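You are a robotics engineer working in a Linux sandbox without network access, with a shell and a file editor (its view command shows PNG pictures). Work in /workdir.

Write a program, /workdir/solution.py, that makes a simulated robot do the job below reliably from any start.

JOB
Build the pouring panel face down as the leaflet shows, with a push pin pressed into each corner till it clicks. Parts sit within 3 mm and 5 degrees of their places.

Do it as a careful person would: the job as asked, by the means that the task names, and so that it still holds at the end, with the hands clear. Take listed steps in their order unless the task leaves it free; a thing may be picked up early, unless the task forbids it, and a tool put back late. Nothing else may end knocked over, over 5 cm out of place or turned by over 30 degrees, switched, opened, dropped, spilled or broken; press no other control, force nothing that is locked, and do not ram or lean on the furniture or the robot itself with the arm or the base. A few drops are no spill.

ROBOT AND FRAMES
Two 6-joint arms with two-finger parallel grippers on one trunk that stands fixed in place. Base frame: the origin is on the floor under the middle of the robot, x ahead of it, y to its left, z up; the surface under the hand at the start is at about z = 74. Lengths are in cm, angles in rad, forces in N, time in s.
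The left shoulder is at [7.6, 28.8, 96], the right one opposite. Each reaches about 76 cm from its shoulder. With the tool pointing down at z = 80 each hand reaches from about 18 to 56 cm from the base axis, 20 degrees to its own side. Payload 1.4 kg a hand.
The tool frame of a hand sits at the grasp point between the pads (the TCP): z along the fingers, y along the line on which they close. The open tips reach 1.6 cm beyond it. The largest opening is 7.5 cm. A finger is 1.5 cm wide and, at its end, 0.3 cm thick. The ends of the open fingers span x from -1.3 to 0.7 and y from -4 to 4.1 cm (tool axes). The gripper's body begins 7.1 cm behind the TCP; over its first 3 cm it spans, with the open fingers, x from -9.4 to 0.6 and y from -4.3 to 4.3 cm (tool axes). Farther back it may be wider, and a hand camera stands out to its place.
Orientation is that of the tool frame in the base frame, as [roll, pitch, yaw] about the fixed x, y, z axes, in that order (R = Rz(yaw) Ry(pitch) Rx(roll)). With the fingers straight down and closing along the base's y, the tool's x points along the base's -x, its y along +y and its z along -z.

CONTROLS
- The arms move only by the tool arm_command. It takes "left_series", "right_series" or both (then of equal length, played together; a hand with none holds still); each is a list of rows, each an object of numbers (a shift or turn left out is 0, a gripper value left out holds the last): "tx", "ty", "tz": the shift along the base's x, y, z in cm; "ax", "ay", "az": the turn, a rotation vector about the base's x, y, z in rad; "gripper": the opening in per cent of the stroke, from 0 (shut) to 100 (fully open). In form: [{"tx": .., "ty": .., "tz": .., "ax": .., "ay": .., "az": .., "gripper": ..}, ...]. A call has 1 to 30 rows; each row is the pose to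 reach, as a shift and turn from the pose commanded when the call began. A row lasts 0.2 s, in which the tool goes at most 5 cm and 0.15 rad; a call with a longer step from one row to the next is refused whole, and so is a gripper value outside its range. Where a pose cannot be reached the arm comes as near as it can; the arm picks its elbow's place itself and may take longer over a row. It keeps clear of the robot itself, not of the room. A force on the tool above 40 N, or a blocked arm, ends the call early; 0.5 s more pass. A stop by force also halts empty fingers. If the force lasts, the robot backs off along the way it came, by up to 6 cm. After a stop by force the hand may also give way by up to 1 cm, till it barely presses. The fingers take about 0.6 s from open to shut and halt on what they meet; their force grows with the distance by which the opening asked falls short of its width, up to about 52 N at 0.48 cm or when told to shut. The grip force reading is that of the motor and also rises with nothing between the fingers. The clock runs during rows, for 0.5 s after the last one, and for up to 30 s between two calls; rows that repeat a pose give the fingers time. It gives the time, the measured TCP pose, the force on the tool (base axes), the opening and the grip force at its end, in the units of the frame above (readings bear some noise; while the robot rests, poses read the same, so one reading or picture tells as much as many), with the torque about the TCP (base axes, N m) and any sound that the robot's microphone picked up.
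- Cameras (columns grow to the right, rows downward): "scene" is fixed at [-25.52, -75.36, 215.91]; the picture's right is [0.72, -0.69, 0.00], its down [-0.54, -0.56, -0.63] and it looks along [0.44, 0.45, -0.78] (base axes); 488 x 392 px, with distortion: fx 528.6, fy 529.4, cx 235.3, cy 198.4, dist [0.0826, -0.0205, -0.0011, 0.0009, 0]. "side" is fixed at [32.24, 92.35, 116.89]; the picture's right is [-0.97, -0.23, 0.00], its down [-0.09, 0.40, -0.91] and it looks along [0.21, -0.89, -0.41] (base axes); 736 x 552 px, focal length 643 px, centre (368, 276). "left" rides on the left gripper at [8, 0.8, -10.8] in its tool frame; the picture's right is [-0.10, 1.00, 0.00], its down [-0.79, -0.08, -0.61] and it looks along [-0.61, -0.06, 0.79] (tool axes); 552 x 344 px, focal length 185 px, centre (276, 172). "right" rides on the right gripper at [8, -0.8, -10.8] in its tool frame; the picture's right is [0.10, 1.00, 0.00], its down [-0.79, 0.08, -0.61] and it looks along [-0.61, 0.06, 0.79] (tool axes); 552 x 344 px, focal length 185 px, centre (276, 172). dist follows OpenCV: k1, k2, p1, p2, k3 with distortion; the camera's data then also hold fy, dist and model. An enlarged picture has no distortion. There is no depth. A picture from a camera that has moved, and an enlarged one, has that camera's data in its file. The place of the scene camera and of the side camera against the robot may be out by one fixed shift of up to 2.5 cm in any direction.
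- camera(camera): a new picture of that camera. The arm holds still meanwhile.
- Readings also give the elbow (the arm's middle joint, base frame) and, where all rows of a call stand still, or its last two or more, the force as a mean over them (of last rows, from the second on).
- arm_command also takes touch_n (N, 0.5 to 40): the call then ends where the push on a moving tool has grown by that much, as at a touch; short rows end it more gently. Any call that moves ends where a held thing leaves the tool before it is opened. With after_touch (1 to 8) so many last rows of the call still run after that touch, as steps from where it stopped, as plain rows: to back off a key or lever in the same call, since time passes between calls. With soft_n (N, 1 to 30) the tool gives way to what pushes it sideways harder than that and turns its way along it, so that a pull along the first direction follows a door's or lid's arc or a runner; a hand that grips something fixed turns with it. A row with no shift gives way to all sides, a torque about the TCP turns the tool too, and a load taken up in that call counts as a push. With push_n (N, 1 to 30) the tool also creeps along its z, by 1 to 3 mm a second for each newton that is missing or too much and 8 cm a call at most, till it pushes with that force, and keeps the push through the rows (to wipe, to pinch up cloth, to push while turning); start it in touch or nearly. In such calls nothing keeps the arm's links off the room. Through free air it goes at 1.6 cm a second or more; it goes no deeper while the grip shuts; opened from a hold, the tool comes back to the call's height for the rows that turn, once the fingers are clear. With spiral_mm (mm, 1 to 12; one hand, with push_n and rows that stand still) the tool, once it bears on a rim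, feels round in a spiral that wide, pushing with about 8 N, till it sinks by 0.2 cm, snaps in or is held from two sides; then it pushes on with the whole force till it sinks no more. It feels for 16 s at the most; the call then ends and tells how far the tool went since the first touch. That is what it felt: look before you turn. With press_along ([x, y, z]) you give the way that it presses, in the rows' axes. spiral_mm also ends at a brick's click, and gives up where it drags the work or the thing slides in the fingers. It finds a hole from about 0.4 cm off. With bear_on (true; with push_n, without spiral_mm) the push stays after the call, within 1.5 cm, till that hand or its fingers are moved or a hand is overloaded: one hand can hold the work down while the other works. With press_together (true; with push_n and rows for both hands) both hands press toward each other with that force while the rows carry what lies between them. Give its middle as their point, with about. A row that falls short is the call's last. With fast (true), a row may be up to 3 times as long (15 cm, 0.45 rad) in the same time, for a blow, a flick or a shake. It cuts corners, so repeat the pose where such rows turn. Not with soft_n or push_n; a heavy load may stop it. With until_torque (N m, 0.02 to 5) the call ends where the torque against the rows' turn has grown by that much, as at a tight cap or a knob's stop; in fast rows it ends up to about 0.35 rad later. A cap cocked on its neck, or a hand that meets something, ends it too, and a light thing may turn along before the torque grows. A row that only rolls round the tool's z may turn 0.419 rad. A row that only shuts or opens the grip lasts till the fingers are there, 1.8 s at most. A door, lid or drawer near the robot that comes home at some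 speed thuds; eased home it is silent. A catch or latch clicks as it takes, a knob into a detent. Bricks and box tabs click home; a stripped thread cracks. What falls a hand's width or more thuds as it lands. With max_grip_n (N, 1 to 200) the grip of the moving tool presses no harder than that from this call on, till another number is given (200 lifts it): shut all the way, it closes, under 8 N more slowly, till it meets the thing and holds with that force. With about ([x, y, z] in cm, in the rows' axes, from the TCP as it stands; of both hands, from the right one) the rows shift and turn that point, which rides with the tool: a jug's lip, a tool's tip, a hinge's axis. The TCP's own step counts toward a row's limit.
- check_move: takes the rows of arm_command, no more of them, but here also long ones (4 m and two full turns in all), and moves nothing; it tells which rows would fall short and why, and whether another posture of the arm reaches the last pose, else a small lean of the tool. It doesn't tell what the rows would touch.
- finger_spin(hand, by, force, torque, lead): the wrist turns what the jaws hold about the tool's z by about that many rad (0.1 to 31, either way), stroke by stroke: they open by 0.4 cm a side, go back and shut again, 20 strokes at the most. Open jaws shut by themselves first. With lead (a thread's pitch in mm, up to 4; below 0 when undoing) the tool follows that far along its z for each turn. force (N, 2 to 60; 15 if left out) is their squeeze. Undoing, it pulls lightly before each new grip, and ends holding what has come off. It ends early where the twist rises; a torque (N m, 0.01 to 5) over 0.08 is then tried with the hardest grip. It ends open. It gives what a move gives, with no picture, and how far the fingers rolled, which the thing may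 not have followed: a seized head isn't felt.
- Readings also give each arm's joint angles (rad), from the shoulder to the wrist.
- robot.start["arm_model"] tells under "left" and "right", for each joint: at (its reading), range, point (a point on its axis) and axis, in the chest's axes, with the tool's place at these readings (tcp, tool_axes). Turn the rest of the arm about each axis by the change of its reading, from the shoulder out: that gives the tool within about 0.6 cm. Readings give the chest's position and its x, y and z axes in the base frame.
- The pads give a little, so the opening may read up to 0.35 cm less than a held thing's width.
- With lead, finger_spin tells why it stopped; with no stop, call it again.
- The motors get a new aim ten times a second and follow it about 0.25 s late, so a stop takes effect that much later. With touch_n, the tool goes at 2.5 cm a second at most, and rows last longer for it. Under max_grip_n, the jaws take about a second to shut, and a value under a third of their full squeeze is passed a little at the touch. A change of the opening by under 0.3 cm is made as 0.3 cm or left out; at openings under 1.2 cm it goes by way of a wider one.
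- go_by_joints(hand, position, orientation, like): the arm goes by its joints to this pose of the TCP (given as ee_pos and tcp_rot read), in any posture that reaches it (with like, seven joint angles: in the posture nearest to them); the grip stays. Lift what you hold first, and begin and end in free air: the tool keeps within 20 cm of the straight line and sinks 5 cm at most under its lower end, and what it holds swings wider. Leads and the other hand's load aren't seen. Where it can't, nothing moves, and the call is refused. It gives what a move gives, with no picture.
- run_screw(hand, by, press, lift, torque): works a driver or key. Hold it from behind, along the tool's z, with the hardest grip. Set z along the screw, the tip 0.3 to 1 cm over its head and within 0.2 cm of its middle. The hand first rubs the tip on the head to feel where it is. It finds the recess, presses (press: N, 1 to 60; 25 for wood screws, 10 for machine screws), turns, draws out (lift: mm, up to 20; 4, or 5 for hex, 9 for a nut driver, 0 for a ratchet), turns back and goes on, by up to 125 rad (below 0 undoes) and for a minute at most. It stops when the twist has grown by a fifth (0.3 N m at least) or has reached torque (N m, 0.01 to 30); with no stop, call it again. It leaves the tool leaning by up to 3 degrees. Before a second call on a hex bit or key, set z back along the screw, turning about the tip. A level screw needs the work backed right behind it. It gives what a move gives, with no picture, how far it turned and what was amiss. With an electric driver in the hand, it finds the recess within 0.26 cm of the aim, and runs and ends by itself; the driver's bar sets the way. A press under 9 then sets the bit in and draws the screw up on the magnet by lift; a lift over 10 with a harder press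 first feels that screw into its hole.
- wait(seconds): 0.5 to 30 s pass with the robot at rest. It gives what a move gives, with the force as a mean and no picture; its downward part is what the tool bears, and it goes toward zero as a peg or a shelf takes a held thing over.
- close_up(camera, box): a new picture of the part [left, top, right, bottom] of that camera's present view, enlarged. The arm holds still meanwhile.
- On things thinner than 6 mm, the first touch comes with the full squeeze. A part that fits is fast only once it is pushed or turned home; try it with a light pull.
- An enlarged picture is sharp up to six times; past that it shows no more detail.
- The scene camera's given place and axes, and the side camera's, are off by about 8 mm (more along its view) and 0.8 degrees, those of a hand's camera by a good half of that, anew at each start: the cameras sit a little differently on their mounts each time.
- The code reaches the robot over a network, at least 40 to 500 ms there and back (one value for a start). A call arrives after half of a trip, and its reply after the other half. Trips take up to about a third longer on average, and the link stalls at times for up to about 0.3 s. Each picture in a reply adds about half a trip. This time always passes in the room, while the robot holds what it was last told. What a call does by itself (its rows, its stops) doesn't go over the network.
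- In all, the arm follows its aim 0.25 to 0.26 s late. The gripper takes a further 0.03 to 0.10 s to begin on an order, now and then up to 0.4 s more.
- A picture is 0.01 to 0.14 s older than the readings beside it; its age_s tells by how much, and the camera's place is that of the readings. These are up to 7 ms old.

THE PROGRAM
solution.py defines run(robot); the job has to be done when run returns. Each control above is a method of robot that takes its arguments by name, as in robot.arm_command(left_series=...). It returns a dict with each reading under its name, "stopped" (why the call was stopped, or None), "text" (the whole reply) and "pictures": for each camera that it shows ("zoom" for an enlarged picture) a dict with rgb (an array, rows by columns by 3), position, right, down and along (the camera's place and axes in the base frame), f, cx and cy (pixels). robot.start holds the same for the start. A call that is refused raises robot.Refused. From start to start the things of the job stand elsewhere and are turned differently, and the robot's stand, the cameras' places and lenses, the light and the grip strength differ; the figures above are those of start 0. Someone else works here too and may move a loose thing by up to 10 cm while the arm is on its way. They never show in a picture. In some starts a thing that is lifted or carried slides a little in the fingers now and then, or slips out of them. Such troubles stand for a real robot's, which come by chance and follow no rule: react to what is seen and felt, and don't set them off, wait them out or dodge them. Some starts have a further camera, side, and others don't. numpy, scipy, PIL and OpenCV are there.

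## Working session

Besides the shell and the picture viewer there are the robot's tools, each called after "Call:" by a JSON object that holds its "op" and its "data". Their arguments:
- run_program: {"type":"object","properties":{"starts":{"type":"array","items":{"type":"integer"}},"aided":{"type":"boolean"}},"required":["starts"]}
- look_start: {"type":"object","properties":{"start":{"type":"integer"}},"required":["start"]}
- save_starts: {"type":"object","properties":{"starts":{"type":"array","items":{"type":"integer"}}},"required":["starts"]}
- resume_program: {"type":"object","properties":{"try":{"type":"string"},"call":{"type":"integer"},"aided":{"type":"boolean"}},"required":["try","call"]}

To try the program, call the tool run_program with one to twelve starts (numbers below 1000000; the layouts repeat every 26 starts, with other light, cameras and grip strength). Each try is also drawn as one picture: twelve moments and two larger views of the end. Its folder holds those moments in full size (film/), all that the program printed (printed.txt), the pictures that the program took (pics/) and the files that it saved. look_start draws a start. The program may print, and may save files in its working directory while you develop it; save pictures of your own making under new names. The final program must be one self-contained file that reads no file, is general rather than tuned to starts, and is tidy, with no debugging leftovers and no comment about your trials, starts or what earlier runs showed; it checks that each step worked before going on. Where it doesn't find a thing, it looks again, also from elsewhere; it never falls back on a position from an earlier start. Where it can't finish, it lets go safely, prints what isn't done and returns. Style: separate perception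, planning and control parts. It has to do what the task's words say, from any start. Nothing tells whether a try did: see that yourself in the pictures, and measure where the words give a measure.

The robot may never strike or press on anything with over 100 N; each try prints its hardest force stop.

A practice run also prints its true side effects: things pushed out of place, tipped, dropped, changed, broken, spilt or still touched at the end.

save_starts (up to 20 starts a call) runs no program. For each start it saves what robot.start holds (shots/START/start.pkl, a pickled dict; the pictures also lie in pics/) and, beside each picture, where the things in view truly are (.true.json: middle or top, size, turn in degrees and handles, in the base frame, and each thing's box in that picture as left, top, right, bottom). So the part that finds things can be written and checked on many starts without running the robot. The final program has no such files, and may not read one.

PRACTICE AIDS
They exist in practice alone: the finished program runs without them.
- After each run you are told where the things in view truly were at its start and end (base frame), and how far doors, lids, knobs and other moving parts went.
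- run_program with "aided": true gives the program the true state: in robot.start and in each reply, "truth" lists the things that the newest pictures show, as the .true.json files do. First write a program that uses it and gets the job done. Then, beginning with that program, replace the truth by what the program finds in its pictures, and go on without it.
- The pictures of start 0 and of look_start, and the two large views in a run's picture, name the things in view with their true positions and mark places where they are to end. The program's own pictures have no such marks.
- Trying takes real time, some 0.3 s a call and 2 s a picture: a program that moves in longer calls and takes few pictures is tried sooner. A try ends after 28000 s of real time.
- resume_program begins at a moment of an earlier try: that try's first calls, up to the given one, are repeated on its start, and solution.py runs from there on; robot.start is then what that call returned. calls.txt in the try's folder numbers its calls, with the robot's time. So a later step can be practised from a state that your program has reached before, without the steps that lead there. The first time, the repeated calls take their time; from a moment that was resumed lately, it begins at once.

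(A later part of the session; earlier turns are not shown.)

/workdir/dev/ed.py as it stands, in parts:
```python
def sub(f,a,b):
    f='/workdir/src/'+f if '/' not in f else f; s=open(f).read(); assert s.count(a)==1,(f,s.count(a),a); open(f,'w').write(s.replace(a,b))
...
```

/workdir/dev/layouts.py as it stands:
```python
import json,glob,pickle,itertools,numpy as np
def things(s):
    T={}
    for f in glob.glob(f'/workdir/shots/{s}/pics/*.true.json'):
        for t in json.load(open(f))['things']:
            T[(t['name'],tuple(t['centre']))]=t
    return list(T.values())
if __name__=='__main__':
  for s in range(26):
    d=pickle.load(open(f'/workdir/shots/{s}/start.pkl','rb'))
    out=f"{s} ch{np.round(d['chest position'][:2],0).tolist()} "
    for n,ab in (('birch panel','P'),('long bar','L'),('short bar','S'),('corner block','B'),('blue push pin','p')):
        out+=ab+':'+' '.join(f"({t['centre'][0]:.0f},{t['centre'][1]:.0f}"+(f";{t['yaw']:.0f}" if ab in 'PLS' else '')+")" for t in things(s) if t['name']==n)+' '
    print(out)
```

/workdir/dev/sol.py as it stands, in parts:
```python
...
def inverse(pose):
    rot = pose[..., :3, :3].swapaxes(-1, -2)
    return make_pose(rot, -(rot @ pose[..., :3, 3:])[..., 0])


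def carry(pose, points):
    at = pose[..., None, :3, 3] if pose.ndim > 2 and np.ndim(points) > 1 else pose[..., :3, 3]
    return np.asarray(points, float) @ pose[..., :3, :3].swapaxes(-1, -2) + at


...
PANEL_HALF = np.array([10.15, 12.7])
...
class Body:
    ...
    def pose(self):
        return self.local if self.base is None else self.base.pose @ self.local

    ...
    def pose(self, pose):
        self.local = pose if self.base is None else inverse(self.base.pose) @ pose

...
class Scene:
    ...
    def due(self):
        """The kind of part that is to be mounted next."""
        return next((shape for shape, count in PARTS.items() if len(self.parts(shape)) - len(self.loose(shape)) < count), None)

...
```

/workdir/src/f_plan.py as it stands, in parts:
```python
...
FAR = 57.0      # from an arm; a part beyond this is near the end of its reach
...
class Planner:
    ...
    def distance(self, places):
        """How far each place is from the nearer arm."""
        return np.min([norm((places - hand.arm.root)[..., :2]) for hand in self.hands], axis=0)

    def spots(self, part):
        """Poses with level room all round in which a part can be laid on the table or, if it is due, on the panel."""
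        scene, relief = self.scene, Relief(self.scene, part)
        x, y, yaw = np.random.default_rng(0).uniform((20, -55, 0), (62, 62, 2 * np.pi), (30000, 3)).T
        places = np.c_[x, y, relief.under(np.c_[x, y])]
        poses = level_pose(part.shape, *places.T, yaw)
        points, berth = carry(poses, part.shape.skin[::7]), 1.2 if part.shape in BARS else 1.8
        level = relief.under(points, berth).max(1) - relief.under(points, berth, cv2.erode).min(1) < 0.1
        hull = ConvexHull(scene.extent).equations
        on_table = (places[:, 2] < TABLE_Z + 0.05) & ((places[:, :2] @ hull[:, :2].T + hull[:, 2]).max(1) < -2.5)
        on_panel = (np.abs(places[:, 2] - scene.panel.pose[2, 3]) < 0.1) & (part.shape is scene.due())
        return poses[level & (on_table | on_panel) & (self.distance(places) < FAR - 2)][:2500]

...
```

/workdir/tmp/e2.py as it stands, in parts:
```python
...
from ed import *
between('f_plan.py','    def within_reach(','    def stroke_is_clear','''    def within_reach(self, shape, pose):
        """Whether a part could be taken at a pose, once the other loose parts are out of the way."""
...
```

```bash
cd /workdir; cat src/d_find.py src/c_fit.py
```

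```text
CELL = 0.3
TABLE_GREY = 90     # the brightness to which pictures of the table are brought
LIKELY = 0.62


def level_pose(shape, x, y, level, yaw):
    """A thing lying at rest."""
    return lying_pin(x, y, level, yaw) if shape is PIN else flat_pose(x, y, level, yaw)


# The other ways in which a part can come to lie.
ODD_RESTS = {shape: [rested(shape, rot_x(roll * DEG)) for roll in (90, -90, 180)] for shape in BARS}
ODD_RESTS[BLOCK] = [rested(BLOCK, turn(angle * DEG))
                    for turn, angle in ((rot_y, -29.7), (rot_x, 29.7), (rot_y, 90), (rot_x, -90), (rot_x, 180))]


def whiteness(rgb):
    return soft(rgb.min(-1), 1.3 * TABLE_GREY, 1.6 * TABLE_GREY) * soft(np.ptp(rgb, axis=-1) / (rgb.max(-1) + 1), 0.3, 0.2)


def colour_of(shape, rgb, gain):
    """How well each colour suits a shape."""
    suits = colour_kinds(rgb, gain)[..., BLUE if shape is PIN else WOOD]
    return np.maximum(suits, whiteness(rgb)) if shape is LEAFLET else suits


def look_alikes(shape, things):
    """The things against which a shape does not stand out."""
    return [thing for thing in things if thing.shape is LEAFLET
            or (thing.shape is not MAT_SHAPE and (thing.shape is PIN) == (shape is PIN))]


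@functools.lru_cache(maxsize=None)
def stencils(shape):
    """For a range of turns: the shape's footprint less a band around it; of the leaflet, only the front foot."""
    turns = {PIN: range(0, 180, 45), BLOCK: range(0, 90, 10), LEAFLET: range(-36, 37, 3)}.get(shape, range(-90, 90, 4))
    corners = carry(level_pose(shape, 0, 0, 0, 0), np.vstack([c for c in shape.corners if np.ptp(c[:, 0]) > 0.3]))
    back = 2.4 if shape is LEAFLET else np.inf
    corners[:, 0] = np.minimum(corners[:, 0], back)
    found = []
    for yaw in np.array(turns) * DEG:
        outline = (corners @ rot_z(yaw).T)[:, 1::-1] / CELL
        half = np.ceil(np.abs(outline).max(0) + 2.2 / CELL).astype(int)
        inside = np.zeros(2 * half[::-1] + 1, np.uint8)
        cv2.fillConvexPoly(inside, cv2.convexHull(np.int32((outline + half) * 8)), 1, shift=3)
        away = cv2.distanceTransform(1 - inside, cv2.DIST_L2, 3) * CELL
        x, y = (np.indices(inside.shape) - half[::-1, None, None]) * CELL
        core = cv2.erode(inside, np.ones((3, 3)))
        band = (away > 0.6) & (away < 1.9) & (x * np.cos(yaw) + y * np.sin(yaw) < back)
        found.append((yaw, np.float32(core / core.sum() - band / band.sum())))
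    return found


class Chart:
    """A picture redrawn as a map, as if all that it shows lay at one level."""

    def __init__(self, view, level):
        self.view = view
        xs, ys = np.arange(12, 92, CELL), np.arange(-65, 80, CELL)
        self.places = np.stack(np.meshgrid(xs, ys, [level], indexing='ij'), -1)[:, :, 0]
        self.pixels, depth = view.project(self.places)
        steep = angle_between(view.camera.pose[:3, 3] - self.places, UP) < 66 * DEG
        self.shown = view.inside(self.pixels, 2) & (depth > 2) & steep
        self.rgb = view.colours(self.pixels)

    def seen(self, hiding):
        mask = cv2.dilate(self.view.cover(self.view.camera.bodies() + hiding), np.ones((3, 3)))
        return self.shown & (cv2.remap(mask, np.float32(self.pixels), None, cv2.INTER_NEAREST) == 0)

    def table_colour(self):
        """The table is the commonest of the dull colours below the camera."""
        rgb = self.rgb[self.seen([]) & (self.places[..., 0] > 25)]
        vivid = np.ptp(rgb, axis=1) / (rgb.sum(1) + 20)
        return np.median(rgb[vivid < np.quantile(vivid, 0.4)], axis=0)

    def peaks(self, shape, hiding, least=0.52):
        """The places where the map looks like the shape, best first: (score, x, y, yaw)."""
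        suits = np.float32(np.where(self.seen(hiding), colour_of(shape, self.rgb, self.view.gain), 0.35))
        rows, columns = np.nonzero(suits > 0.6)
        if not len(rows):
            return []
        window = tuple(slice(max(k.min() - 20, 0), k.max() + 20) for k in (rows, columns))
        scores = np.array([cv2.filter2D(suits[window], -1, stencil) for _, stencil in stencils(shape)])
        best = scores.max(0)
        found = []
        for row, column in np.argwhere((best > least) & (best == cv2.dilate(best, np.ones((15, 15))))):
            yaw = stencils(shape)[scores[:, row, column].argmax()][0]
            found.append((best[row, column], *self.places[window][row, column, :2], yaw))
        return sorted(found, reverse=True)


def overlay(view, bodies, things, slack):
    """Shifts each body on its level to where its outline best covers its colour; tells how well each does."""
    small = view.shrunk(3)
    hidden = small.cover(view.camera.bodies() + look_alikes(bodies[0].shape, things))
    suits = np.where(hidden, np.float32(0.5), colour_of(bodies[0].shape, small.image * small.gain, small.gain))
    scores = []
    for body in bodies:
        pixel, depth = small.project(body.middle)
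        scale = small.focal / max(depth, 8)
        inside = small.cover([body])
        band = cv2.dilate(inside, np.ones((2 * int(0.3 * scale) + 3,) * 2)) - inside
        pad = int(slack * scale) + 1
        stencil = np.float32(inside / max(inside.sum(), 1) - band / max(band.sum(), 1))
        score = cv2.matchTemplate(np.pad(suits, pad, constant_values=0.5), stencil, cv2.TM_CCORR)
        _, best, _, shift = cv2.minMaxLoc(score)
        body.pose = shifted(body.pose, small.on_level(pixel + shift - pad, body.middle[2]) - body.middle)
        scores.append(best)
    return np.array(scores)


def likeness(fit, body):
    """How well a fitted body explains the pictures, scaled to the contrast of its edges; holes count for a third."""
    share, count = fit.support(body)
    holes = fit.holes & (fit.owner == fit.fitted.index(body))
    share = share if holes.sum() < 6 else (2 * share + fit.agree[holes].mean()) / 3
    return share * soft(count, 10, 30) * {PIN: 1.2, BLOCK: 1.2, RACK: 0.82}.get(body.shape, 1)


def guesses_at(shape, x, y, level, yaw, rest):
    """Groups of near guesses at a thing whose footprint is known, one group for each way that it may face."""
    if shape is PIN:
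        turns = np.arange(0, 360, 15).reshape(4, 6)
    else:
        turns = np.add.outer((0, 90, 180, 270), (-6, 0, 6)) if shape is BLOCK else [(-2, 0, 2)]
    return [[Body(shape, level_pose(shape, x, y, level, yaw + turn * DEG) @ rest) for turn in group] for group in turns]


def best_match(view, things, groups, slack):
    """Of groups of guesses at a thing that lies at rest, the likest one, fitted, and its likeness."""
    best, scores = [], []
    for group in groups:
        body = group[0]
        if len(group) > 1:
            overlay(view, group, things, slack)
            body = group[overlay(view, group, things, 0.6).argmax()]
        doubt = spread(0.25, 0.15, 0.12, 0.1) if body.shape is PIN else spread(0.5, 0.05, 0.12, 0.006)
        best.append(body)
        scores.append(likeness(align([view], things + [body], {body: doubt}, 0.5 if body.shape in (PIN, BLOCK) else 1.8), body))
    DEBUG('match', view, [best[np.argmax(scores)]], things, [(b.shape.name, s) for b, s in zip(best, scores)])
    body = best[np.argmax(scores)]
    if body.shape is PIN:
        body.pose = rolled(body.pose, np.cross(UP, body.pose[:3, 2]))
    return body, max(scores)


def unhidden(view, body, things):
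    """The share of a body that is in the picture with nothing before it."""
    points, eye = carry(body.pose, body.shape.skin[::4]), view.camera.pose[:3, 3]
    pixels, depth = view.project(points)
    others = view.camera.bodies() + [thing for thing in things if thing is not body]
    return np.mean(view.inside(pixels) & (depth > 2) & (cast_all(others, eye, points - eye)[0] > 0.93))


def scan(hand, scene, shapes, disturbed):
    """Adds the things of these shapes that the hand now sees to the scene; gives places that want another look."""
    level = TABLE_Z + 1.2
    chart = Chart(hand.look(), level)
    eye = chart.view.camera.pose[:3, 3]
    leads = sorted(((*peak, shape) for shape in shapes for peak in chart.peaks(shape, look_alikes(shape, scene.things))),
                   key=lambda lead: -lead[0])
    unsure = []
    while leads:
        promise, x, y, yaw, shape = leads[0]
        first = Body(shape, level_pose(shape, x, y, TABLE_Z, yaw))
        rivals = [lead for lead in leads if (lead[4] is PIN) == (shape is PIN)
                  and first.clearance(np.array([[*lead[1:3], level]]), 1.0) < 1.0]
        leads = [lead for lead in leads if lead not in rivals]
        if unhidden(chart.view, first, scene.things) < 0.8:
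            unsure += [first] if promise > 0.62 else []
            continue
        groups, odd = [], []
        for _, x, y, yaw, shape in {lead[4]: lead for lead in reversed(rivals)}.values():
            spots = eye + np.outer(np.linspace(0.8, 1.01, 40), [x, y, level] - eye)
            floor = scene.level(spots, hand.load)
            k = np.argmax(spots[:, 2] < floor + 1.25)
            groups += guesses_at(shape, *spots[k, :2], floor[k], yaw, np.eye(4))
            odd += [group for rest in ODD_RESTS.get(shape, ()) for group in guesses_at(shape, *spots[k, :2], floor[k], yaw, rest)]
        view = hand.look(np.vstack([group[0].corners() for group in groups]), margin=1.5)
        slack = 1.5 if first.shape in (PIN, BLOCK) else 4.0
        body, score = best_match(view, scene.things, groups, slack)
        if score < 0.8 and odd and disturbed:
            body, score = max((body, score), best_match(view, scene.things, odd, slack), key=lambda pair: pair[1])
        apart = all(thing.clearance(body.middle[None], 1.0) > 0.3 for thing in scene.things)
        if score > LIKELY and apart and unhidden(view, body, scene.things) > 0.93:
            scene.things.append(body)
        elif promise > 0.7 or score > 0.5:
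            unsure.append(first)
    return unsure


def find_leaflet(view, scene):
    """Finds the leaflet's front foot, then slides the leaflet along it till its sides fit."""
    for _, x, y, yaw in Chart(view, TABLE_Z).peaks(LEAFLET, [scene.panel], 0.6)[:4]:
        guesses = [Body(LEAFLET, flat_pose(x, y, TABLE_Z, yaw) @ flat_pose(0, along, 0)) for along in range(-14, 15, 2)]
        fits = [align([view], scene.things + [body], {body: lying(1.0, 0.03)}, 1.5).support() for body in guesses]
        (share, _), leaflet = max(zip(fits, guesses), key=lambda pair: pair[0][0] * pair[0][1])
        board = view.cover([leaflet]) > view.cover(view.camera.bodies())
        DEBUG('match', view, [leaflet], scene.things, [('le', share), ('w', whiteness(view.image * view.gain)[board].mean())])
        if share > 0.6 and whiteness(view.image * view.gain)[board].mean() > 0.22:
            return leaflet
    return None

# =============================================================== perception

def soft(value, low, high):
    return np.clip((value - low) / (high - low), 0, 1)


def colour_kinds(rgb, gain):
    """How well each colour suits each material, from 0 to 1; gain is what the picture was multiplied by."""
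    r, g, b = rgb[..., 0], rgb[..., 1], rgb[..., 2]
    total = r + g + b + 20
    burnt = soft((rgb / gain)[..., :2].min(-1), 200, 235)
    green = soft((g - r) / total, 0.015, 0.06) * soft((g - b) / total, -0.02, 0.01) * (1 - burnt)
    blue = soft((b - r) / total, 0.08, 0.18) * soft((b - g) / total, 0.02, 0.08)
    warm = soft((r - b) / total, 0.05, 0.13) * (1 - green)
    glare = np.maximum(soft(np.minimum(r, g), 200, 240), burnt)
    grey = (1 - np.maximum(np.maximum(green, blue), warm)) * (1 - glare)
    wood = np.maximum(warm, glare)
    dark = 1 - soft(total, 70, 140)
    kinds = np.ones(rgb.shape[:-1] + (10,), np.float32)
    kinds[..., TABLE] = 0.25 + 0.75 * np.maximum(grey, dark)
    kinds[..., MAT] = 0.05 + 0.95 * np.maximum(green, 0.6 * dark)
    kinds[..., WOOD] = kinds[..., DOWEL] = kinds[..., CHERRY] = 0.03 + 0.97 * wood
    kinds[..., BLUE] = 0.03 + 0.97 * np.maximum(blue, 0.3 * glare)
    return kinds


class Camera:
    """Where a picture was taken from; riders are (shape, pose in the camera's frame)."""

    def __init__(self, pose, riders=()):
        self.pose = pose
        self.riders = list(riders)

    def bodies(self):
        return [Body(shape, self.pose @ pose) for shape, pose in self.riders]


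def picture_pose(picture):
    rot = Rotation.from_matrix(np.c_[picture['right'], picture['down'], picture['along']]).as_matrix()
    return make_pose(rot, picture['position'])


class View:
    """One picture without distortion; several may share a camera."""

    def __init__(self, picture, camera, gain=1.0):
        self.camera = camera
        self.focal = picture['f']
        self.centre = np.array([picture['cx'], picture['cy']]) - 0.5
        self.image = cv2.GaussianBlur(np.float32(picture['rgb']), (0, 0), 0.7)
        self.gain = np.float32(gain)
        self.size = np.array(self.image.shape[1::-1])

    def shrunk(self, times):
        rgb = cv2.resize(self.image, None, fx=1 / times, fy=1 / times, interpolation=cv2.INTER_AREA)
        cx, cy = (self.centre + 0.5) / times
        return View(dict(rgb=rgb, f=self.focal / times, cx=cx, cy=cy), self.camera, self.gain)

    def project(self, points):
        local = carry(inverse(self.camera.pose), points)
        depth = local[..., 2]
        return local[..., :2] / np.maximum(depth, 0.1)[..., None] * self.focal + self.centre, depth

    def rays(self, pixels):
        flat = (np.asarray(pixels, float) - self.centre) / self.focal
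        return np.concatenate([flat, np.ones(flat.shape[:-1] + (1,))], -1) @ self.camera.pose[:3, :3].T

    def on_level(self, pixels, height):
        rays, eye = self.rays(pixels), self.camera.pose[:3, 3]
        return eye + rays * ((height - eye[2]) / np.minimum(rays[..., 2], -1e-3))[..., None]

    def inside(self, pixels, margin=0):
        return np.all((pixels >= margin) & (pixels <= self.size - 1 - margin), axis=-1)

    def colours(self, pixels):
        """The colours at pixels, an array of rows by columns by 2, with the camera's cast taken out."""
        rgb = cv2.remap(self.image, np.float32(pixels), None, cv2.INTER_LINEAR, borderMode=cv2.BORDER_REPLICATE)
        return rgb * self.gain

    def cover(self, bodies):
        """The part of the picture that the bodies take up."""
        mask = np.zeros(self.size[::-1], np.uint8)
        for body in bodies:
            for corners in body.shape.corners:
                local = carry(inverse(self.camera.pose) @ body.pose, corners)
                front, behind = local[local[:, 2] >= 1, None], local[None, local[:, 2] < 1]
                cuts = front + (behind - front) * (front[..., 2:] - 1) / (front[..., 2:] - behind[..., 2:])
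                local = np.vstack([front[:, 0], cuts.reshape(-1, 3)])
                if len(local):
                    pixels = local[:, :2] / local[:, 2:] * self.focal + self.centre
                    cv2.fillConvexPoly(mask, cv2.convexHull(np.int32(np.clip(pixels, -3e4, 3e4).round())), 1)
        return mask


class Matches:
    """The visible edge points of some bodies in one view, with the picture's edges near each."""

    CHOICES = 4

    def __init__(self, view, fitted, scene, reach, step=5.0):
        self.view = view
        eye = view.camera.pose[:3, 3]
        points, tangents, holes, owner = [], [], [], []
        for index, body in enumerate(fitted):
            local_eye = carry(inverse(body.pose), eye)
            p, t, h = body.shape.edge_points(local_eye, step * max(norm(local_eye), 8) / view.focal)
            points.append(carry(body.pose, p))
            tangents.append(t @ body.pose[:3, :3].T)
            holes.append(h)
            owner.append(np.full(len(p), index))
        points, tangents, holes, owner = map(np.concatenate, (points, tangents, holes, owner))
        pixels, depth = view.project(points)
        along = view.project(points + 0.01 * tangents)[0] - pixels
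        keep = np.flatnonzero((depth > 2) & view.inside(pixels, 4) & (norm(along) > 0.002 * view.focal / depth))
        scene = list(scene) + view.camera.bodies()
        keep = keep[cast_all(scene, eye, points[keep] - eye, shrink=0.02)[0] > 0.998]
        along = unit(along[keep])
        across = np.c_[-along[:, 1], along[:, 0]]
        offset = np.maximum(1.2, 0.04 * view.focal / depth[keep])[:, None] * across
        (far0, side0, face0), (far1, side1, face1) = (
            cast_all(scene, eye, view.rays(pixels[keep] + sign * offset)) for sign in (-1, 1))
        seam = (side0 == side1) & (((face0 * face1).sum(1) > 0.95) | (side0 == BLUE)) & ~holes[keep]
        apart = np.abs(np.minimum(far0, 500) - np.minimum(far1, 500)) > 0.6
        good = (side0 != HAND) & (side1 != HAND) & (apart | ~seam)
        self.sides = np.c_[side0, side1][good]
        keep = keep[good]
        self.points, self.pixels, self.owner, self.holes = points[keep], pixels[keep], owner[keep], holes[keep]
        self.sides[self.holes] = HOLE
        self.across = across[good]
        self.trust = np.where(seam[good], 0.3, 1.0)
        local = carry(inverse(view.camera.pose), self.points)
        slope = np.c_[self.across, -(self.across * local[:, :2]).sum(1) / local[:, 2]]
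        self.gradient = view.focal / local[:, 2:] * slope @ view.camera.pose[:3, :3].T
        self.offsets = self.weights = np.zeros((0, self.CHOICES))
        if len(keep):
            self.search(int(np.ceil(reach)) + 3, along[good])

    def search(self, reach, along):
        steps = np.arange(-reach, reach + 1)
        line = self.pixels[:, None] + steps[:, None] * self.across[:, None]
        strips = [self.view.colours(line + k * along[:, None]) for k in (-1.5, 0, 1.5)]
        rgb = sum(strips) / 3
        slope = np.zeros_like(rgb)
        slope[:, 1:-1] = (rgb[:, 2:] - rgb[:, :-2]) / 2
        steep, change = norm(slope), norm(slope / np.sqrt(rgb + 8)) / 2
        skew = norm(np.sqrt(strips[2] + 8) - np.sqrt(strips[0] + 8)) / 3
        kinds = colour_kinds(rgb, self.view.gain)
        rows = np.arange(len(rgb))
        suits = np.zeros_like(change)
        suits[:, 2:-2] = kinds[rows, :-4, self.sides[:, 0]] * kinds[rows, 4:, self.sides[:, 1]]
        before, after = np.roll(steep, 1, 1), np.roll(steep, -1, 1)
        peak = (steep > before) & (steep >= after) & self.view.inside(line, 1)
        weight = peak * suits * change ** 2 / (change ** 2 + 0.25 ** 2) * soft(change - skew, 0, 0.6 * change + 1e-6)
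        weight *= soft(change, 0.05, 0.12)
        fine = steps + 0.5 * (before - after) / np.minimum(before - 2 * steep + after, -1e-6)
        best = np.argsort(-weight, axis=1)[:, :self.CHOICES]
        self.offsets = np.clip(np.take_along_axis(fine, best, 1), -reach, reach)
        self.weights = np.take_along_axis(weight, best, 1)

    def pull(self, pose, mask=True):
        """How the edge points move across their edges, in pixels, with a step of pose."""
        rows = np.c_[self.gradient, np.cross(self.points - pose[:3, 3], self.gradient)]
        return rows * np.broadcast_to(mask, len(rows))[:, None]


def spread(shift, turn, lift=None, tilt=None):
    """A pose's covariance: sideways shift, turn about z, and shift along z and tilt where they differ."""
    lift, tilt = shift if lift is None else lift, turn if tilt is None else tilt
    return np.diag(np.square([shift, shift, lift, tilt, tilt, turn]))


def lying(shift, turn):
    return spread(shift, turn, 0.003, 0.0003)


def spread_in(frame, shifts, turns, pose):
    """The covariance of a pose that may shift along and turn about the axes of another frame."""
    axes = frame[:3, :3]
    slope = np.block([[axes, np.cross(axes.T, pose[:3, 3] - frame[:3, 3]).T], [0 * axes, axes]]) * np.r_[shifts, turns]
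    return slope @ slope.T


class Fit:
    """Moves cameras and bodies till the bodies' edges lie on those in the pictures.

    free maps each camera or body that may move to the covariance of its present pose.
    """

    PIXEL_NOISE = 1.0
    CLUTTER = 0.12

    def __init__(self, views, fitted, scene, free, reach, guesses=0):
        self.views, self.fitted, self.scene = views, list(fitted), scene
        self.things = list(free)
        self.prior = np.zeros((6 * len(free),) * 2)
        for k, thing in enumerate(self.things):
            self.prior[6 * k:6 * k + 6, 6 * k:6 * k + 6] = np.linalg.inv(free[thing])
        self.moved = np.zeros(len(self.prior))
        while True:
            last = reach <= 3
            self.measure(reach, 5.0 if reach < 8 else 8.0)
            step = self.solve(reach, guesses)
            for k, thing in enumerate(self.things):
                thing.pose = nudged(thing.pose, step[6 * k:6 * k + 6])
            self.moved += step
            if last:
                break
            reach, guesses = max(3, reach / 2.5), 0
        miss = self.offsets - (self.rows @ step)[:, None]
        self.agree = (soft(self.weights, 0.05, 0.4) * np.exp(-0.5 * (miss / 0.9) ** 2)).max(1, initial=0)
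        self.covariance = np.linalg.inv(self.information)

    def measure(self, reach, step):
        self.matches = [Matches(view, self.fitted, self.scene, reach, step) for view in self.views]
        blocks = []
        for match in self.matches:
            row = []
            for thing in self.things:
                if isinstance(thing, Camera):
                    row.append(-match.pull(thing.pose, thing is match.view.camera))
                else:
                    moves = np.array([thing in (body, body.base) for body in self.fitted])
                    row.append(match.pull(thing.pose, moves[match.owner]))
            blocks.append(np.hstack(row))
        self.rows = np.vstack(blocks)
        for name in ('offsets', 'weights', 'trust', 'owner', 'holes'):
            setattr(self, name, np.concatenate([getattr(match, name) for match in self.matches]))

    def likeness(self, step, blur):
        miss = self.offsets - (self.rows @ step)[:, None]
        return self.weights * np.exp(-0.5 * (miss / blur) ** 2)

    def merit(self, step, blur):
        total = self.moved + step
        return self.trust @ np.log(self.CLUTTER + self.likeness(step, blur).sum(1)) - total @ self.prior @ total

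    def descend(self, step, blur):
        while True:
            blur = max(blur, 0.6)
            for _ in range(2):
                like = self.likeness(step, blur)
                like *= (self.trust / (self.CLUTTER + like.sum(1)))[:, None] / max(blur, self.PIXEL_NOISE) ** 2
                self.information = self.prior + self.rows.T @ (self.rows * like.sum(1)[:, None])
                step = np.linalg.solve(self.information,
                                       self.rows.T @ (like * self.offsets).sum(1) - self.prior @ self.moved)
            if blur <= 0.6:
                return step
            blur /= 1.35

    def solve(self, reach, guesses):
        still = np.zeros(len(self.prior))
        found = [self.descend(still, blur) for blur in (reach / 2, reach / 6)]
        if guesses and len(self.rows):
            draws = np.random.default_rng(0).multivariate_normal(still, np.linalg.inv(self.prior), guesses)
            found += self.descend_from(draws, reach / 6, 6)
            found += self.descend_from(self.slides(self.best_of(found), reach), max(reach / 20, 1), 3)
        return self.best_of(found)

    def descend_from(self, steps, blur, count):
        return [self.descend(step, blur) for step in sorted(steps, key=lambda step: -self.merit(step, blur))[:count]]

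    def best_of(self, steps):
        return self.descend(max(steps, key=lambda step: self.merit(step, 0.9)), 0.6)

    def slides(self, step, reach):
        """Steps either way from step, along the direction that the edges matched so far leave most open."""
        way = eigh(self.rows.T @ self.rows, self.information)[1][:, -1]
        return step + np.outer(np.linspace(-reach, reach, 41), way / max(np.abs(self.rows @ way).max(), 1e-6))

    def support(self, *bodies):
        """The share of these bodies' (or all) visible edges that the pictures show, and how many points that is."""
        mine = self.trust * np.isin(self.owner, [self.fitted.index(body) for body in bodies or self.fitted])
        return float(mine @ self.agree / max(mine.sum(), 1)), float(mine @ self.agree)

    def doubt(self, thing):
        k = 6 * self.things.index(thing)
        return self.covariance[k:k + 6, k:k + 6]


def align(views, scene, free, slack, fitted=None):
    """A fit that looks for edges up to slack cm from where they are expected."""
    bodies = fitted or list(free)
    reaches = [max(slack * view.focal / max(norm(view.camera.pose[:3, 3] - body.middle), 12) for body in bodies)
               for view in views]
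    if max(reaches) > 50:
        small = [view.shrunk(reach / 30) if reach > 30 else view for view, reach in zip(views, reaches)]
        Fit(small, bodies, scene, free, 30, guesses=80)
        return Fit(views, bodies, scene, free, 7.5)
    return Fit(views, bodies, scene, free, max(*reaches, 6), guesses=80)
```

```bash
cd /workdir; cat dev/jobsim.py dev/plansim.py; python3 dev/layouts.py
```

```text
"""the job's logic on the true layouts, with ideal skills; routes are checked"""
from plansim import *
OUT=[]
class W:
    def __init__(s,job): s.job,s.scene=job,job.scene
    def go(s,h,tool,gap=None):
        q=h.arm.motors_for(backed(tool,HOVER))
        if route(s.scene,h,q,gap) is None: raise Trouble('no clear way')
        s.put(h,tool)
    def put(s,h,tool): h.q=h.arm.motors_for(tool); h.pose=tool
    def up(s,h): s.put(h,(raised if h.load else backed)(h.pose,HOVER))
    def pick(s,m):
        h=m.hand; s.go(h,m.take,m.grasp.opening); m.part.pose=m.take@inverse(m.grasp.pose); h.hold(m.part,m.grasp); h.gap=m.grasp.width; s.up(h)
        OUT.append(f'{h.name[0]}{m.part.shape.name[0].upper()}{"e" if m.grasp.exact else ""}')
    def free(s,m):
        h=m.hand; s.go(h,m.put@inverse(m.part.local)); m.part.ride_on(None); h.load=None; h.gap=m.grasp.opening; s.up(h)
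    def lay_down(s,m):
        s.free(m); OUT[-1]+=f'y{m.put[0,3]:.0f},{m.put[1,3]:.0f}'
        if m.grasp.tilt is not None:
            z=m.grasp.tilt[2,:3]; r=max([np.eye(4)]+ODD_RESTS[m.part.shape],key=lambda r:r[2,:3]@z); m.part.pose=m.put@inverse(m.grasp.tilt)@r; OUT[-1]+='T'
    def mount(s,m):
        s.free(m); m.part.ride_on(s.scene.panel); m.part.local=raised(m.seat,0.85*(m.part.shape is PIN)); OUT[-1]+=f'm{m.cost:.1f}'
    def press(s,pin,h,tool): s.go(h,tool,4.0); s.up(h); pin.local=raised(pin.local,-0.85)
    def draw_panel(s,m): s.go(m.hand,m.take,m.grasp.opening); s.scene.panel.pose=m.put; s.up(m.hand); OUT.append('PULL')
    def rake(s,st):
        h=st.move.hand; tool=st.start@inverse(st.move.part.local); s.go(h,raised(tool,1)); s.put(h,shifted(tool,st.shift)); s.up(h)
        d0=s.job.planner.distance(st.part.middle); st.part.pose=shifted(st.part.pose,st.shift-RUN_UP*unit(st.shift)); OUT[-1]+=f'(F{st.part.shape.name[0]}{d0:.0f}>{s.job.planner.distance(st.part.middle):.0f},{st.cost:.0f})'
def sim(s,odd=None,seed=0):
    OUT.clear(); job=Job.__new__(Job); sc=job.scene=scene_of(s,np.random.default_rng(s+100*seed)); H=[Hand(F,n) for n in('right','left')]
    for b in sc.things: b.pose=shifted(b.pose,(0.8,0,0))
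    for h in H: h.q=h.arm.solve(tool_pose((24,-52*h.arm.side,100),-0.9*h.arm.side)); h.pose=h.arm.tool(h.q)
    if odd: odd(sc)
    job.robot=type('R',(),dict(hands=H,out=[H[0]])); job.planner=Planner(sc,H); job.worker=W(job); job.strokes=job.gatherings=job.draws=0
    job.find_missing=lambda *a:None; job.recover=lambda:None; T=[time.process_time()]; gaps=[]
    def dbg(tag,*a):
        if tag=='step': gaps.append(time.process_time()-T[-1]); T.append(time.process_time())
        if tag=='log' and a[0].startswith('TROUBLE'):
            OUT.append('!'+a[0][8:])
            if sum(o[0]=='!' for o in OUT)>2: raise KeyboardInterrupt
    sol.DEBUG=dbg
    try: job.build()
    except KeyboardInterrupt: pass
    print(s,' '.join(OUT),f'| t{sum(gaps):.0f} max{max(gaps):.0f}',flush=True)
if __name__=='__main__':
    for s in sys.argv[1:]: sim(int(s)%26,seed=int(s)//26)
"""planner dry run on the true layouts"""
from xp import *
import layouts
class F: start=pickle.load(open('/workdir/shots/0/start.pkl','rb'))
def scene_of(s,rng):
    sc=Scene(); T=layouts.things(s); P=[t for t in T if t['name']=='birch panel']; px,py=P[0]['centre'][:2] if P else (52,7)
    sc.panel=Body(PANEL,flat_pose(px,py,PANEL_Z)); sc.things+=[sc.panel,Body(MAT_SHAPE,flat_pose(px,py,74)),Body(LEAFLET,flat_pose(px+25.5,py+3,74)),Body(RACK,flat_pose(px+14.5,py-31,74,np.pi/2))]
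    for t in T:
        x,y,_=t['centre']; a=t['yaw']*DEG; S={'long bar':LONG_BAR,'short bar':SHORT_BAR,'corner block':BLOCK,'blue push pin':PIN}.get(t['name'])
        if S: sc.things.append(Body(S,level_pose(S,x,y,74,rng.uniform(0,7) if S is PIN else a+np.pi*(S is BLOCK))))
    rack=sc.things[3]; sc.mat=sc.things[1]
    if min(rack.clearance(carry(b.pose,b.shape.skin),1) for b in sc.things[4:])<0: sc.things.remove(rack)
    sc.extent=np.vstack([b.corners()[:,:2] for b in sc.things]); return sc
if __name__=='__main__':
  for s in map(int,sys.argv[1:]):
    sc=scene_of(s,np.random.default_rng(s)); H=[Hand(F,n) for n in('right','left')]; P=Planner(sc,H); out=''; t0=time.time()
    for shape in PARTS:
        out+=' | '
        for it in range(14):
            seats=free_seats(sc,shape)
            if not seats: break
            m=P.next_move(sc.loose(shape),seats)
            if m is None:
                if shape is LONG_BAR and sc.panel.pose[0,3]>50 and len(seats)==1: sc.panel.pose=shifted(sc.panel.pose,[-3.5,0,0]); out+='PULL '; continue
                p=max(sc.loose(shape),key=lambda p:p.middle[0]); a=min(H,key=lambda h:norm(p.middle-h.arm.root)); d=(a.arm.root-p.middle)*[1,1,0]; out+=f'DRAG{norm(d):.0f} '; p.pose=shifted(p.pose,6*unit(d)); continue
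            m.part.pose=m.put; out+=f"{m.hand.name[0]}{m.cost:.1f}{'r' if m.seat is None else ''}{'B' if m.grasp.cost==1 else ''} "
            if m.seat is not None:
                m.part.ride_on(sc.panel)
                if shape is PIN and P.press_pose(m.part,m.hand)[0] is None: out+='NOPRESS '
    print(s,out,round(time.time()-t0),'s',flush=True)
0 ch[0.0, 0.0] P:(47,7;-90) L:(48,26;-2) (31,22;-84) S:(47,-16;-10) (42,-23;173) B:(40,49) (48,36) (40,-34) (64,-7) p:(80,-24) (50,-37) (62,-37) (50,-29) 
1 ch[-0.0, 0.0] P:(47,2;-90) L:(48,22;-1) (52,28;4) S:(47,-17;0) (46,-41;173) B:(33,48) (43,38) (37,-29) (46,-23) p:(65,-10) (32,-20) (55,-27) (66,-35) 
2 ch[-0.0, -0.0] P:(47,7;-90) L:(51,27;4) (44,33;3) S:(44,-15;0) (48,-32;64) B:(62,41) (44,55) (34,-29) (66,-42) p:(71,-16) (64,-2) (72,-22) (58,-38) 
3 ch[0.0, -0.0] P:(47,17;-90) L:(47,38;0) (43,47;6) S:(48,-8;24) (30,3;98) B:(34,61) (31,31) (70,-4) (59,-30) p:(66,20) (68,-21) (51,-21) (40,-25) 
4 ch[-0.0, 0.0] P:(42,12;-90) L:(40,33;-1) (48,40;-168) S:(40,-9;-4) (41,-15;1) B:(56,50) (29,57) (42,-29) (53,-34) p:(38,-7) (54,-23) (57,-2) (70,-23) 
5 ch[0.0, 0.0] P:(42,17;-90) L:(57,44;-84) (34,60;76) S:(29,-17;-90) (34,-2;2) B:(44,62) (37,40) (36,-18) (45,-12) p:(51,-12) (61,19) (45,-28) (63,1) 
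6 ch[0.0, 0.0] P:(37,17;-90) L:(32,60;78) (45,38;-23) S:(33,-30;147) (41,-10;61) B:(57,59) (22,38) (29,-6) (47,-28) p:(56,4) (56,16) (60,-14) (55,-22) 
7 ch[0.0, -0.0] P:(37,12;-90) L:(41,32;-177) (38,43;-11) S:(33,-10;1) (34,-15;-1) B:(30,54) (40,55) (38,-31) (24,-21) p:(40,-4) (57,2) (52,12) (56,-18) 
8 ch[0.0, 0.0] P:(42,12;-90) L:(50,34;-2) (24,45;-86) S:(60,9;-95) (42,-17;-1) B:(41,43) (62,45) (50,-10) (29,-34) p:(25,-3) (63,-22) (45,-35) (26,-8) 
9 ch[-0.0, 0.0] P:(47,7;-90) L:(58,28;14) (33,40;-95) S:(45,-12;-1) (46,-22;5) B:(57,42) (44,40) (43,-31) (34,-41) p:(31,-13) (77,-21) (67,-2) (69,-26) 
10 ch[0.0, 0.0] P:(47,12;-90) L:(48,32;2) (47,37;2) S:(44,-6;8) (71,-19;122) B:(41,44) (53,44) (35,-23) (56,-37) p:(58,-10) (64,14) (51,-12) (62,5) 
11 ch[0.0, 0.0] P:(37,12;-90) L:(44,32;-2) (33,39;-11) S:(34,-9;170) (26,-24;-128) B:(30,51) (47,48) (65,-20) (44,-22) p:(54,12) (46,-36) (59,-10) (55,-28) 
12 ch[0.0, 0.0] P:(47,17;-90) L:(59,52;3) (46,44;-4) S:(42,-2;19) (56,-34;-150) B:(47,36) (46,66) (51,-12) (49,-22) p:(68,2) (66,-8) (32,-18) (78,-17) 
13 ch[0.0, -0.0] P:(47,17;-90) L:(49,36;177) (65,56;-78) S:(46,-3;5) (40,-10;0) B:(54,48) (42,50) (36,-24) (67,12) p:(46,-28) (65,24) (74,-7) (62,-28) 
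14 ch[0.0, 0.0] P:(47,7;-90) L:(50,28;-1) (51,34;7) S:(45,-14;-2) (43,-19;-5) B:(34,44) (48,48) (41,-29) (77,-14) p:(73,-26) (54,-42) (52,-26) (65,-10) 
15 ch[-0.0, -0.0] P:(42,7;-90) L:(49,30;-24) (37,41;2) S:(27,-13;99) (63,-33;70) B:(38,56) (60,16) (28,-29) (38,-16) p:(61,0) (41,-26) (50,-26) (58,-11) 
16 ch[-0.0, 0.0] P:(42,7;-90) L:(42,26;-179) (63,17;-92) S:(37,-13;-11) (40,-25;2) B:(44,35) (34,48) (52,-39) (40,-33) p:(53,-26) (66,-30) (56,-46) (55,-10) 
17 ch[0.0, -0.0] P:(52,2;-90) L:(46,22;168) (59,30;6) S:(44,-17;-3) (51,-28;-14) B:(43,48) (56,37) (75,-43) (55,-42) p:(67,-5) (36,-23) (43,-38) (79,-30) 
18 ch[-0.0, 0.0] P:(42,12;-90) L:(61,19;-97) (53,46;-130) S:(41,-9;-1) (40,-33;177) B:(38,40) (39,60) (37,-23) (47,-17) p:(26,-10) (61,2) (56,-33) (34,-16) 
19 ch[-0.0, 0.0] P:(52,17;-90) L:(59,36;10) (56,45;-4) S:(50,-5;-7) (37,-22;93) B:(66,55) (44,65) (44,-14) (73,3) p:(76,-10) (47,-22) (52,-30) (57,-16) 
20 ch[0.0, -0.0] P: L:(48,28;-9) (58,37;175) S:(47,-14;1) (51,-19;5) B:(54,52) (44,48) (39,-26) (77,-25) p:(56,-28) (67,13) (59,-42) (42,-38) 
21 ch[-0.0, 0.0] P:(47,7;-90) L:(42,28;-2) (53,45;91) S:(31,-8;89) (47,-16;154) B:(38,36) (62,34) (34,-29) (55,-38) p:(68,-20) (68,-28) (43,-33) (46,-26) 
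22 ch[0.0, -0.0] P:(52,7;-90) L:(64,30;177) (43,44;-84) S:(46,-12;169) (48,-21;-1) B:(52,55) (56,46) (75,-25) (46,-29) p:(53,-39) (36,-27) (68,-10) (41,-39) 
23 ch[0.0, 0.0] P:(47,2;-90) L:(43,21;1) (41,50;28) S:(31,-14;91) (50,-32;18) B:(44,33) (65,37) (59,-49) (71,-35) p:(34,-32) (34,-42) (65,-1) (66,-21) 
24 ch[-0.0, 0.0] P:(42,2;-90) L:(52,26;-164) (24,15;-94) S:(42,-19;2) (42,-25;180) B:(33,45) (27,33) (30,-43) (39,-47) p:(28,-20) (62,0) (39,-36) (72,-27) 
25 ch[-0.0, 0.0] P:(47,12;-90) L:(30,28;98) (48,39;163) S:(31,-4;75) (36,-31;-83) B:(69,45) (64,28) (45,-10) (52,-20) p:(65,13) (64,-27) (57,-39) (67,4) 
```

```bash
cd /workdir; cat dev/ed.py dev/stats.py dev/lg.sh; python3 - <<'E'
import sys; sys.path.insert(0,'dev')
from ed import *
sub('f_plan.py','''        """Poses with level room all round in which a part can be laid on the table or, if it is due, on the panel."""''','''        """Poses with level room all round in which a part can be laid; on the panel or before it only if the part is due."""''')
sub('f_plan.py','''        on_panel = (np.abs(places[:, 2] - scene.panel.pose[2, 3]) < 0.1) & (part.shape is scene.due())
        return poses[level & (on_table | on_panel) & (self.distance(places) < FAR - 2)][:2500]''','''        on_panel = np.abs(places[:, 2] - scene.panel.pose[2, 3]) < 0.1
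        x, y, _ = np.moveaxis(carry(inverse(scene.panel.pose), points), -1, 0)
        in_way = ((x < PANEL_HALF[0]) & (np.abs(y) < PANEL_HALF[1] + 2)).any(1) & (part.shape is not scene.due())
        return poses[level & (on_table | on_panel) & ~in_way & (self.distance(places) < FAR - 2)][:2500]''')
E
python3 dev/build.py exp_job; cd dev; export OMP_NUM_THREADS=1 OPENBLAS_NUM_THREADS=1; (timeout 560 python3 jobsim.py 17 43 1 4 5 > ../tmp/js1.txt 2>&1 &); timeout 560 python3 jobsim.py 6 7 8 11 15 16 18 21 25; cat ../tmp/js1.txt
```

```text
def sub(f,a,b):
    f='/workdir/src/'+f if '/' not in f else f; s=open(f).read(); assert s.count(a)==1,(f,s.count(a),a); open(f,'w').write(s.replace(a,b))
def between(f,a,b,new):
    f='/workdir/src/'+f if '/' not in f else f; s=open(f).read(); assert s.count(a)==1,(f,s.count(a),a); i=s.index(a); j=len(s) if b is None else s.index(b,i); open(f,'w').write(s[:i]+new+s[j:])
"""stats.py run-prefix : one line per run: steps with attempts"""
import sys,glob,re
for f in sorted(glob.glob(f'/workdir/runs/{sys.argv[1]}*/log.txt')):
    out=[]
    for l in open(f):
        w=l.split()
        if len(w)<2 or not w[0].isdigit(): continue
        k=w[1]
        if k in('mount','lay'): out.append(f" {w[0]}{'m' if k=='mount' else 'y'}{ {'long':'L','short':'S','corner':'B','push':'P'}[w[2]]}{w[4][0]}")
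        elif k=='press': out.append(f' {w[0]}pr')
        elif k in('fetch','pull'): out.append(f' {w[0]}{k}')
        elif k=='entry': out.append('.')
        elif k=='push' and out and not out[-1].startswith('>'): out.append('>'+w[2])
        elif k=='push': out[-1]='>'+w[2]
        elif k=='grip' and out and out[-1].startswith('>'): out.append('')
        elif k=='TROUBLE': out.append(f' !{w[0]}')
    print(f.split('/')[-2],''.join(out))
#!/bin/bash
# lg.sh run from to : compact log
awk -v a=$2 -v b=$3 '$1>=a && $1<=b' /workdir/runs/$1/log.txt | sed -E 's/([^0-9])-?0\.0?( |\]|,)/\10\2/g; s/ +/ /g; s/\[ /[/g; s/ \]/]/g; s/([^0-9])0\.([0-9])/\1.\2/g; s/,//g' | cut -c1-${4:-200}
6 lL(Fp51>51,-3)m0.1 lLm1.9 rSm1.0 rPy38,-2 rPy39,-8 lCy56,23 rSy46,-9 lSm1.0 lCm0.3 lCm0.3 rCm1.8 lCm1.8 rPm0.1 rPm0.2 lPy56,20 lPm1.9 rPy29,-1 rPm1.9 | t39 max12
7 lLm0.1 lLm1.9 rSm1.0 lPy42,32 lSm1.0 lCm0.3 lCm0.3 rCm1.8 rCm1.8 lPm0.1 rPm0.1 lPy37,-6 rPm1.9 rPy37,-6 rPm1.9 | t13 max2
8 lLm0.1 lLm1.9 rSm1.0 rPy39,-7 lCy46,32 lSm1.0 lCm0.3 lCm0.4 rCm1.8 rCm1.8 rPm0.1 rPm0.1 rPm1.9 rPy41,-7 rPm1.9 | t14 max2
11 lLm0.1 lLm1.9 rSm1.0 rPy50,-10 rCy39,-8 lSm1.2 lCm0.3 lCm0.3 rCm1.8 rCm1.8 rPm0.1 lPm0.1 rPy38,-6 rPm1.9 rPy38,-6 rPm1.9 | t17 max3
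15 lLm0.1 lLm1.9 rSm1.0 lPy41,27 rSm1.0 rCm0.3 lCm0.3 rCm1.8 lCm2.0 lPm0.1 rPm0.1 rPm1.9 rPy40,-11 rPm1.9 | t10 max1
16 lLm0.1 lLm1.9 rSm1.0 rPy34,-14 lSm1.7 lCm0.3 lCm0.3 rCm1.8 rCm1.8 rPm0.1 rPm0.1 rPy44,-12 rPm1.9 rPy40,-11 rPm1.9 | t11 max2
18 lLm0.1 lLm1.9 rSm1.0 lPy48,30 rSy41,13 lSm1.0 lCm0.3 lCm0.4 rCm1.8 rCm1.8 lPm0.1 lPm0.1 rPm1.9 rPy41,-7 rPm1.9 | t13 max2
21 lLm0.1 lLm1.9 rSm1.0 rPy34,-13 rPy33,25 lSm1.0 lCm0.3 rCm0.3 rCm1.8 lCm1.8 lPm0.1 rPm0.1 rPm1.9 rPy52,-12 rPm1.9 | t8 max1
25 lLm0.2 lL(Fp67>64,-6)m1.9 lSm1.0 PULL rPy33,-6 lCy45,32 lCy37,-9 lPy39,32 lPey54,31 rSm1.0 lCm0.3 rCm0.3 rCm1.8 rCy41,9 lCm1.8 lPm0.1 rPm0.1 lPm1.9 rPm1.9 | t61 max11
17 rS(Fc71>61,-11)(Fp74>67,-6)y41,-18 lLm1.9 PULL lLm0.2 rSm1.0 rCy50,-19 rPy37,20 rPy39,-18 rSm1.0 lCm0.3 rCm0.3 lCm1.8 rCm1.8 lPm0.1 rPm0.1 rPm1.9 rPy41,-16 rPm1.9 | t36 max4
17 rS(Fc71>61,-11)(Fp74>67,-6)y41,-18 lLm1.9 PULL lLm0.2 rSm1.0 rCy50,-19 rPy37,20 rPy39,-18 rSm1.0 lCm0.3 rCm0.3 lCm1.8 rCm1.8 lPm0.1 rPm0.1 rPm1.9 rPy41,-16 rPm1.9 | t35 max4
1 lLm0.2 lLm1.9 rSm1.0 rPy39,-18 rPy35,20 rSm1.1 lCm0.3 rCm0.3 lCm1.8 rCm1.8 rPm0.1 lPm0.1 rPm1.9 rPy41,-16 rPm1.9 | t11 max2
4 lLm0.1 lLm1.9 rSm1.0 rPy49,-28 rPy36,-16 lSy42,13 lSm1.0 lCm0.3 rCm0.5 rCm1.8 lCm1.8 rPm0.1 rPm0.1 rPy41,-7 rPm1.9 rPy41,-7 rPm1.9 | t23 max3
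5 lLm0.1 lLm1.9 lSm1.0 lPy49,36 rSm1.0 lCm0.3 lCm0.3 rCm1.8 lCm1.8 lPm0.1 rPy38,-2 rPm0.1 rPy38,-2 rPm1.9 lPy38,-2 rPm1.9 | t17 max4
```

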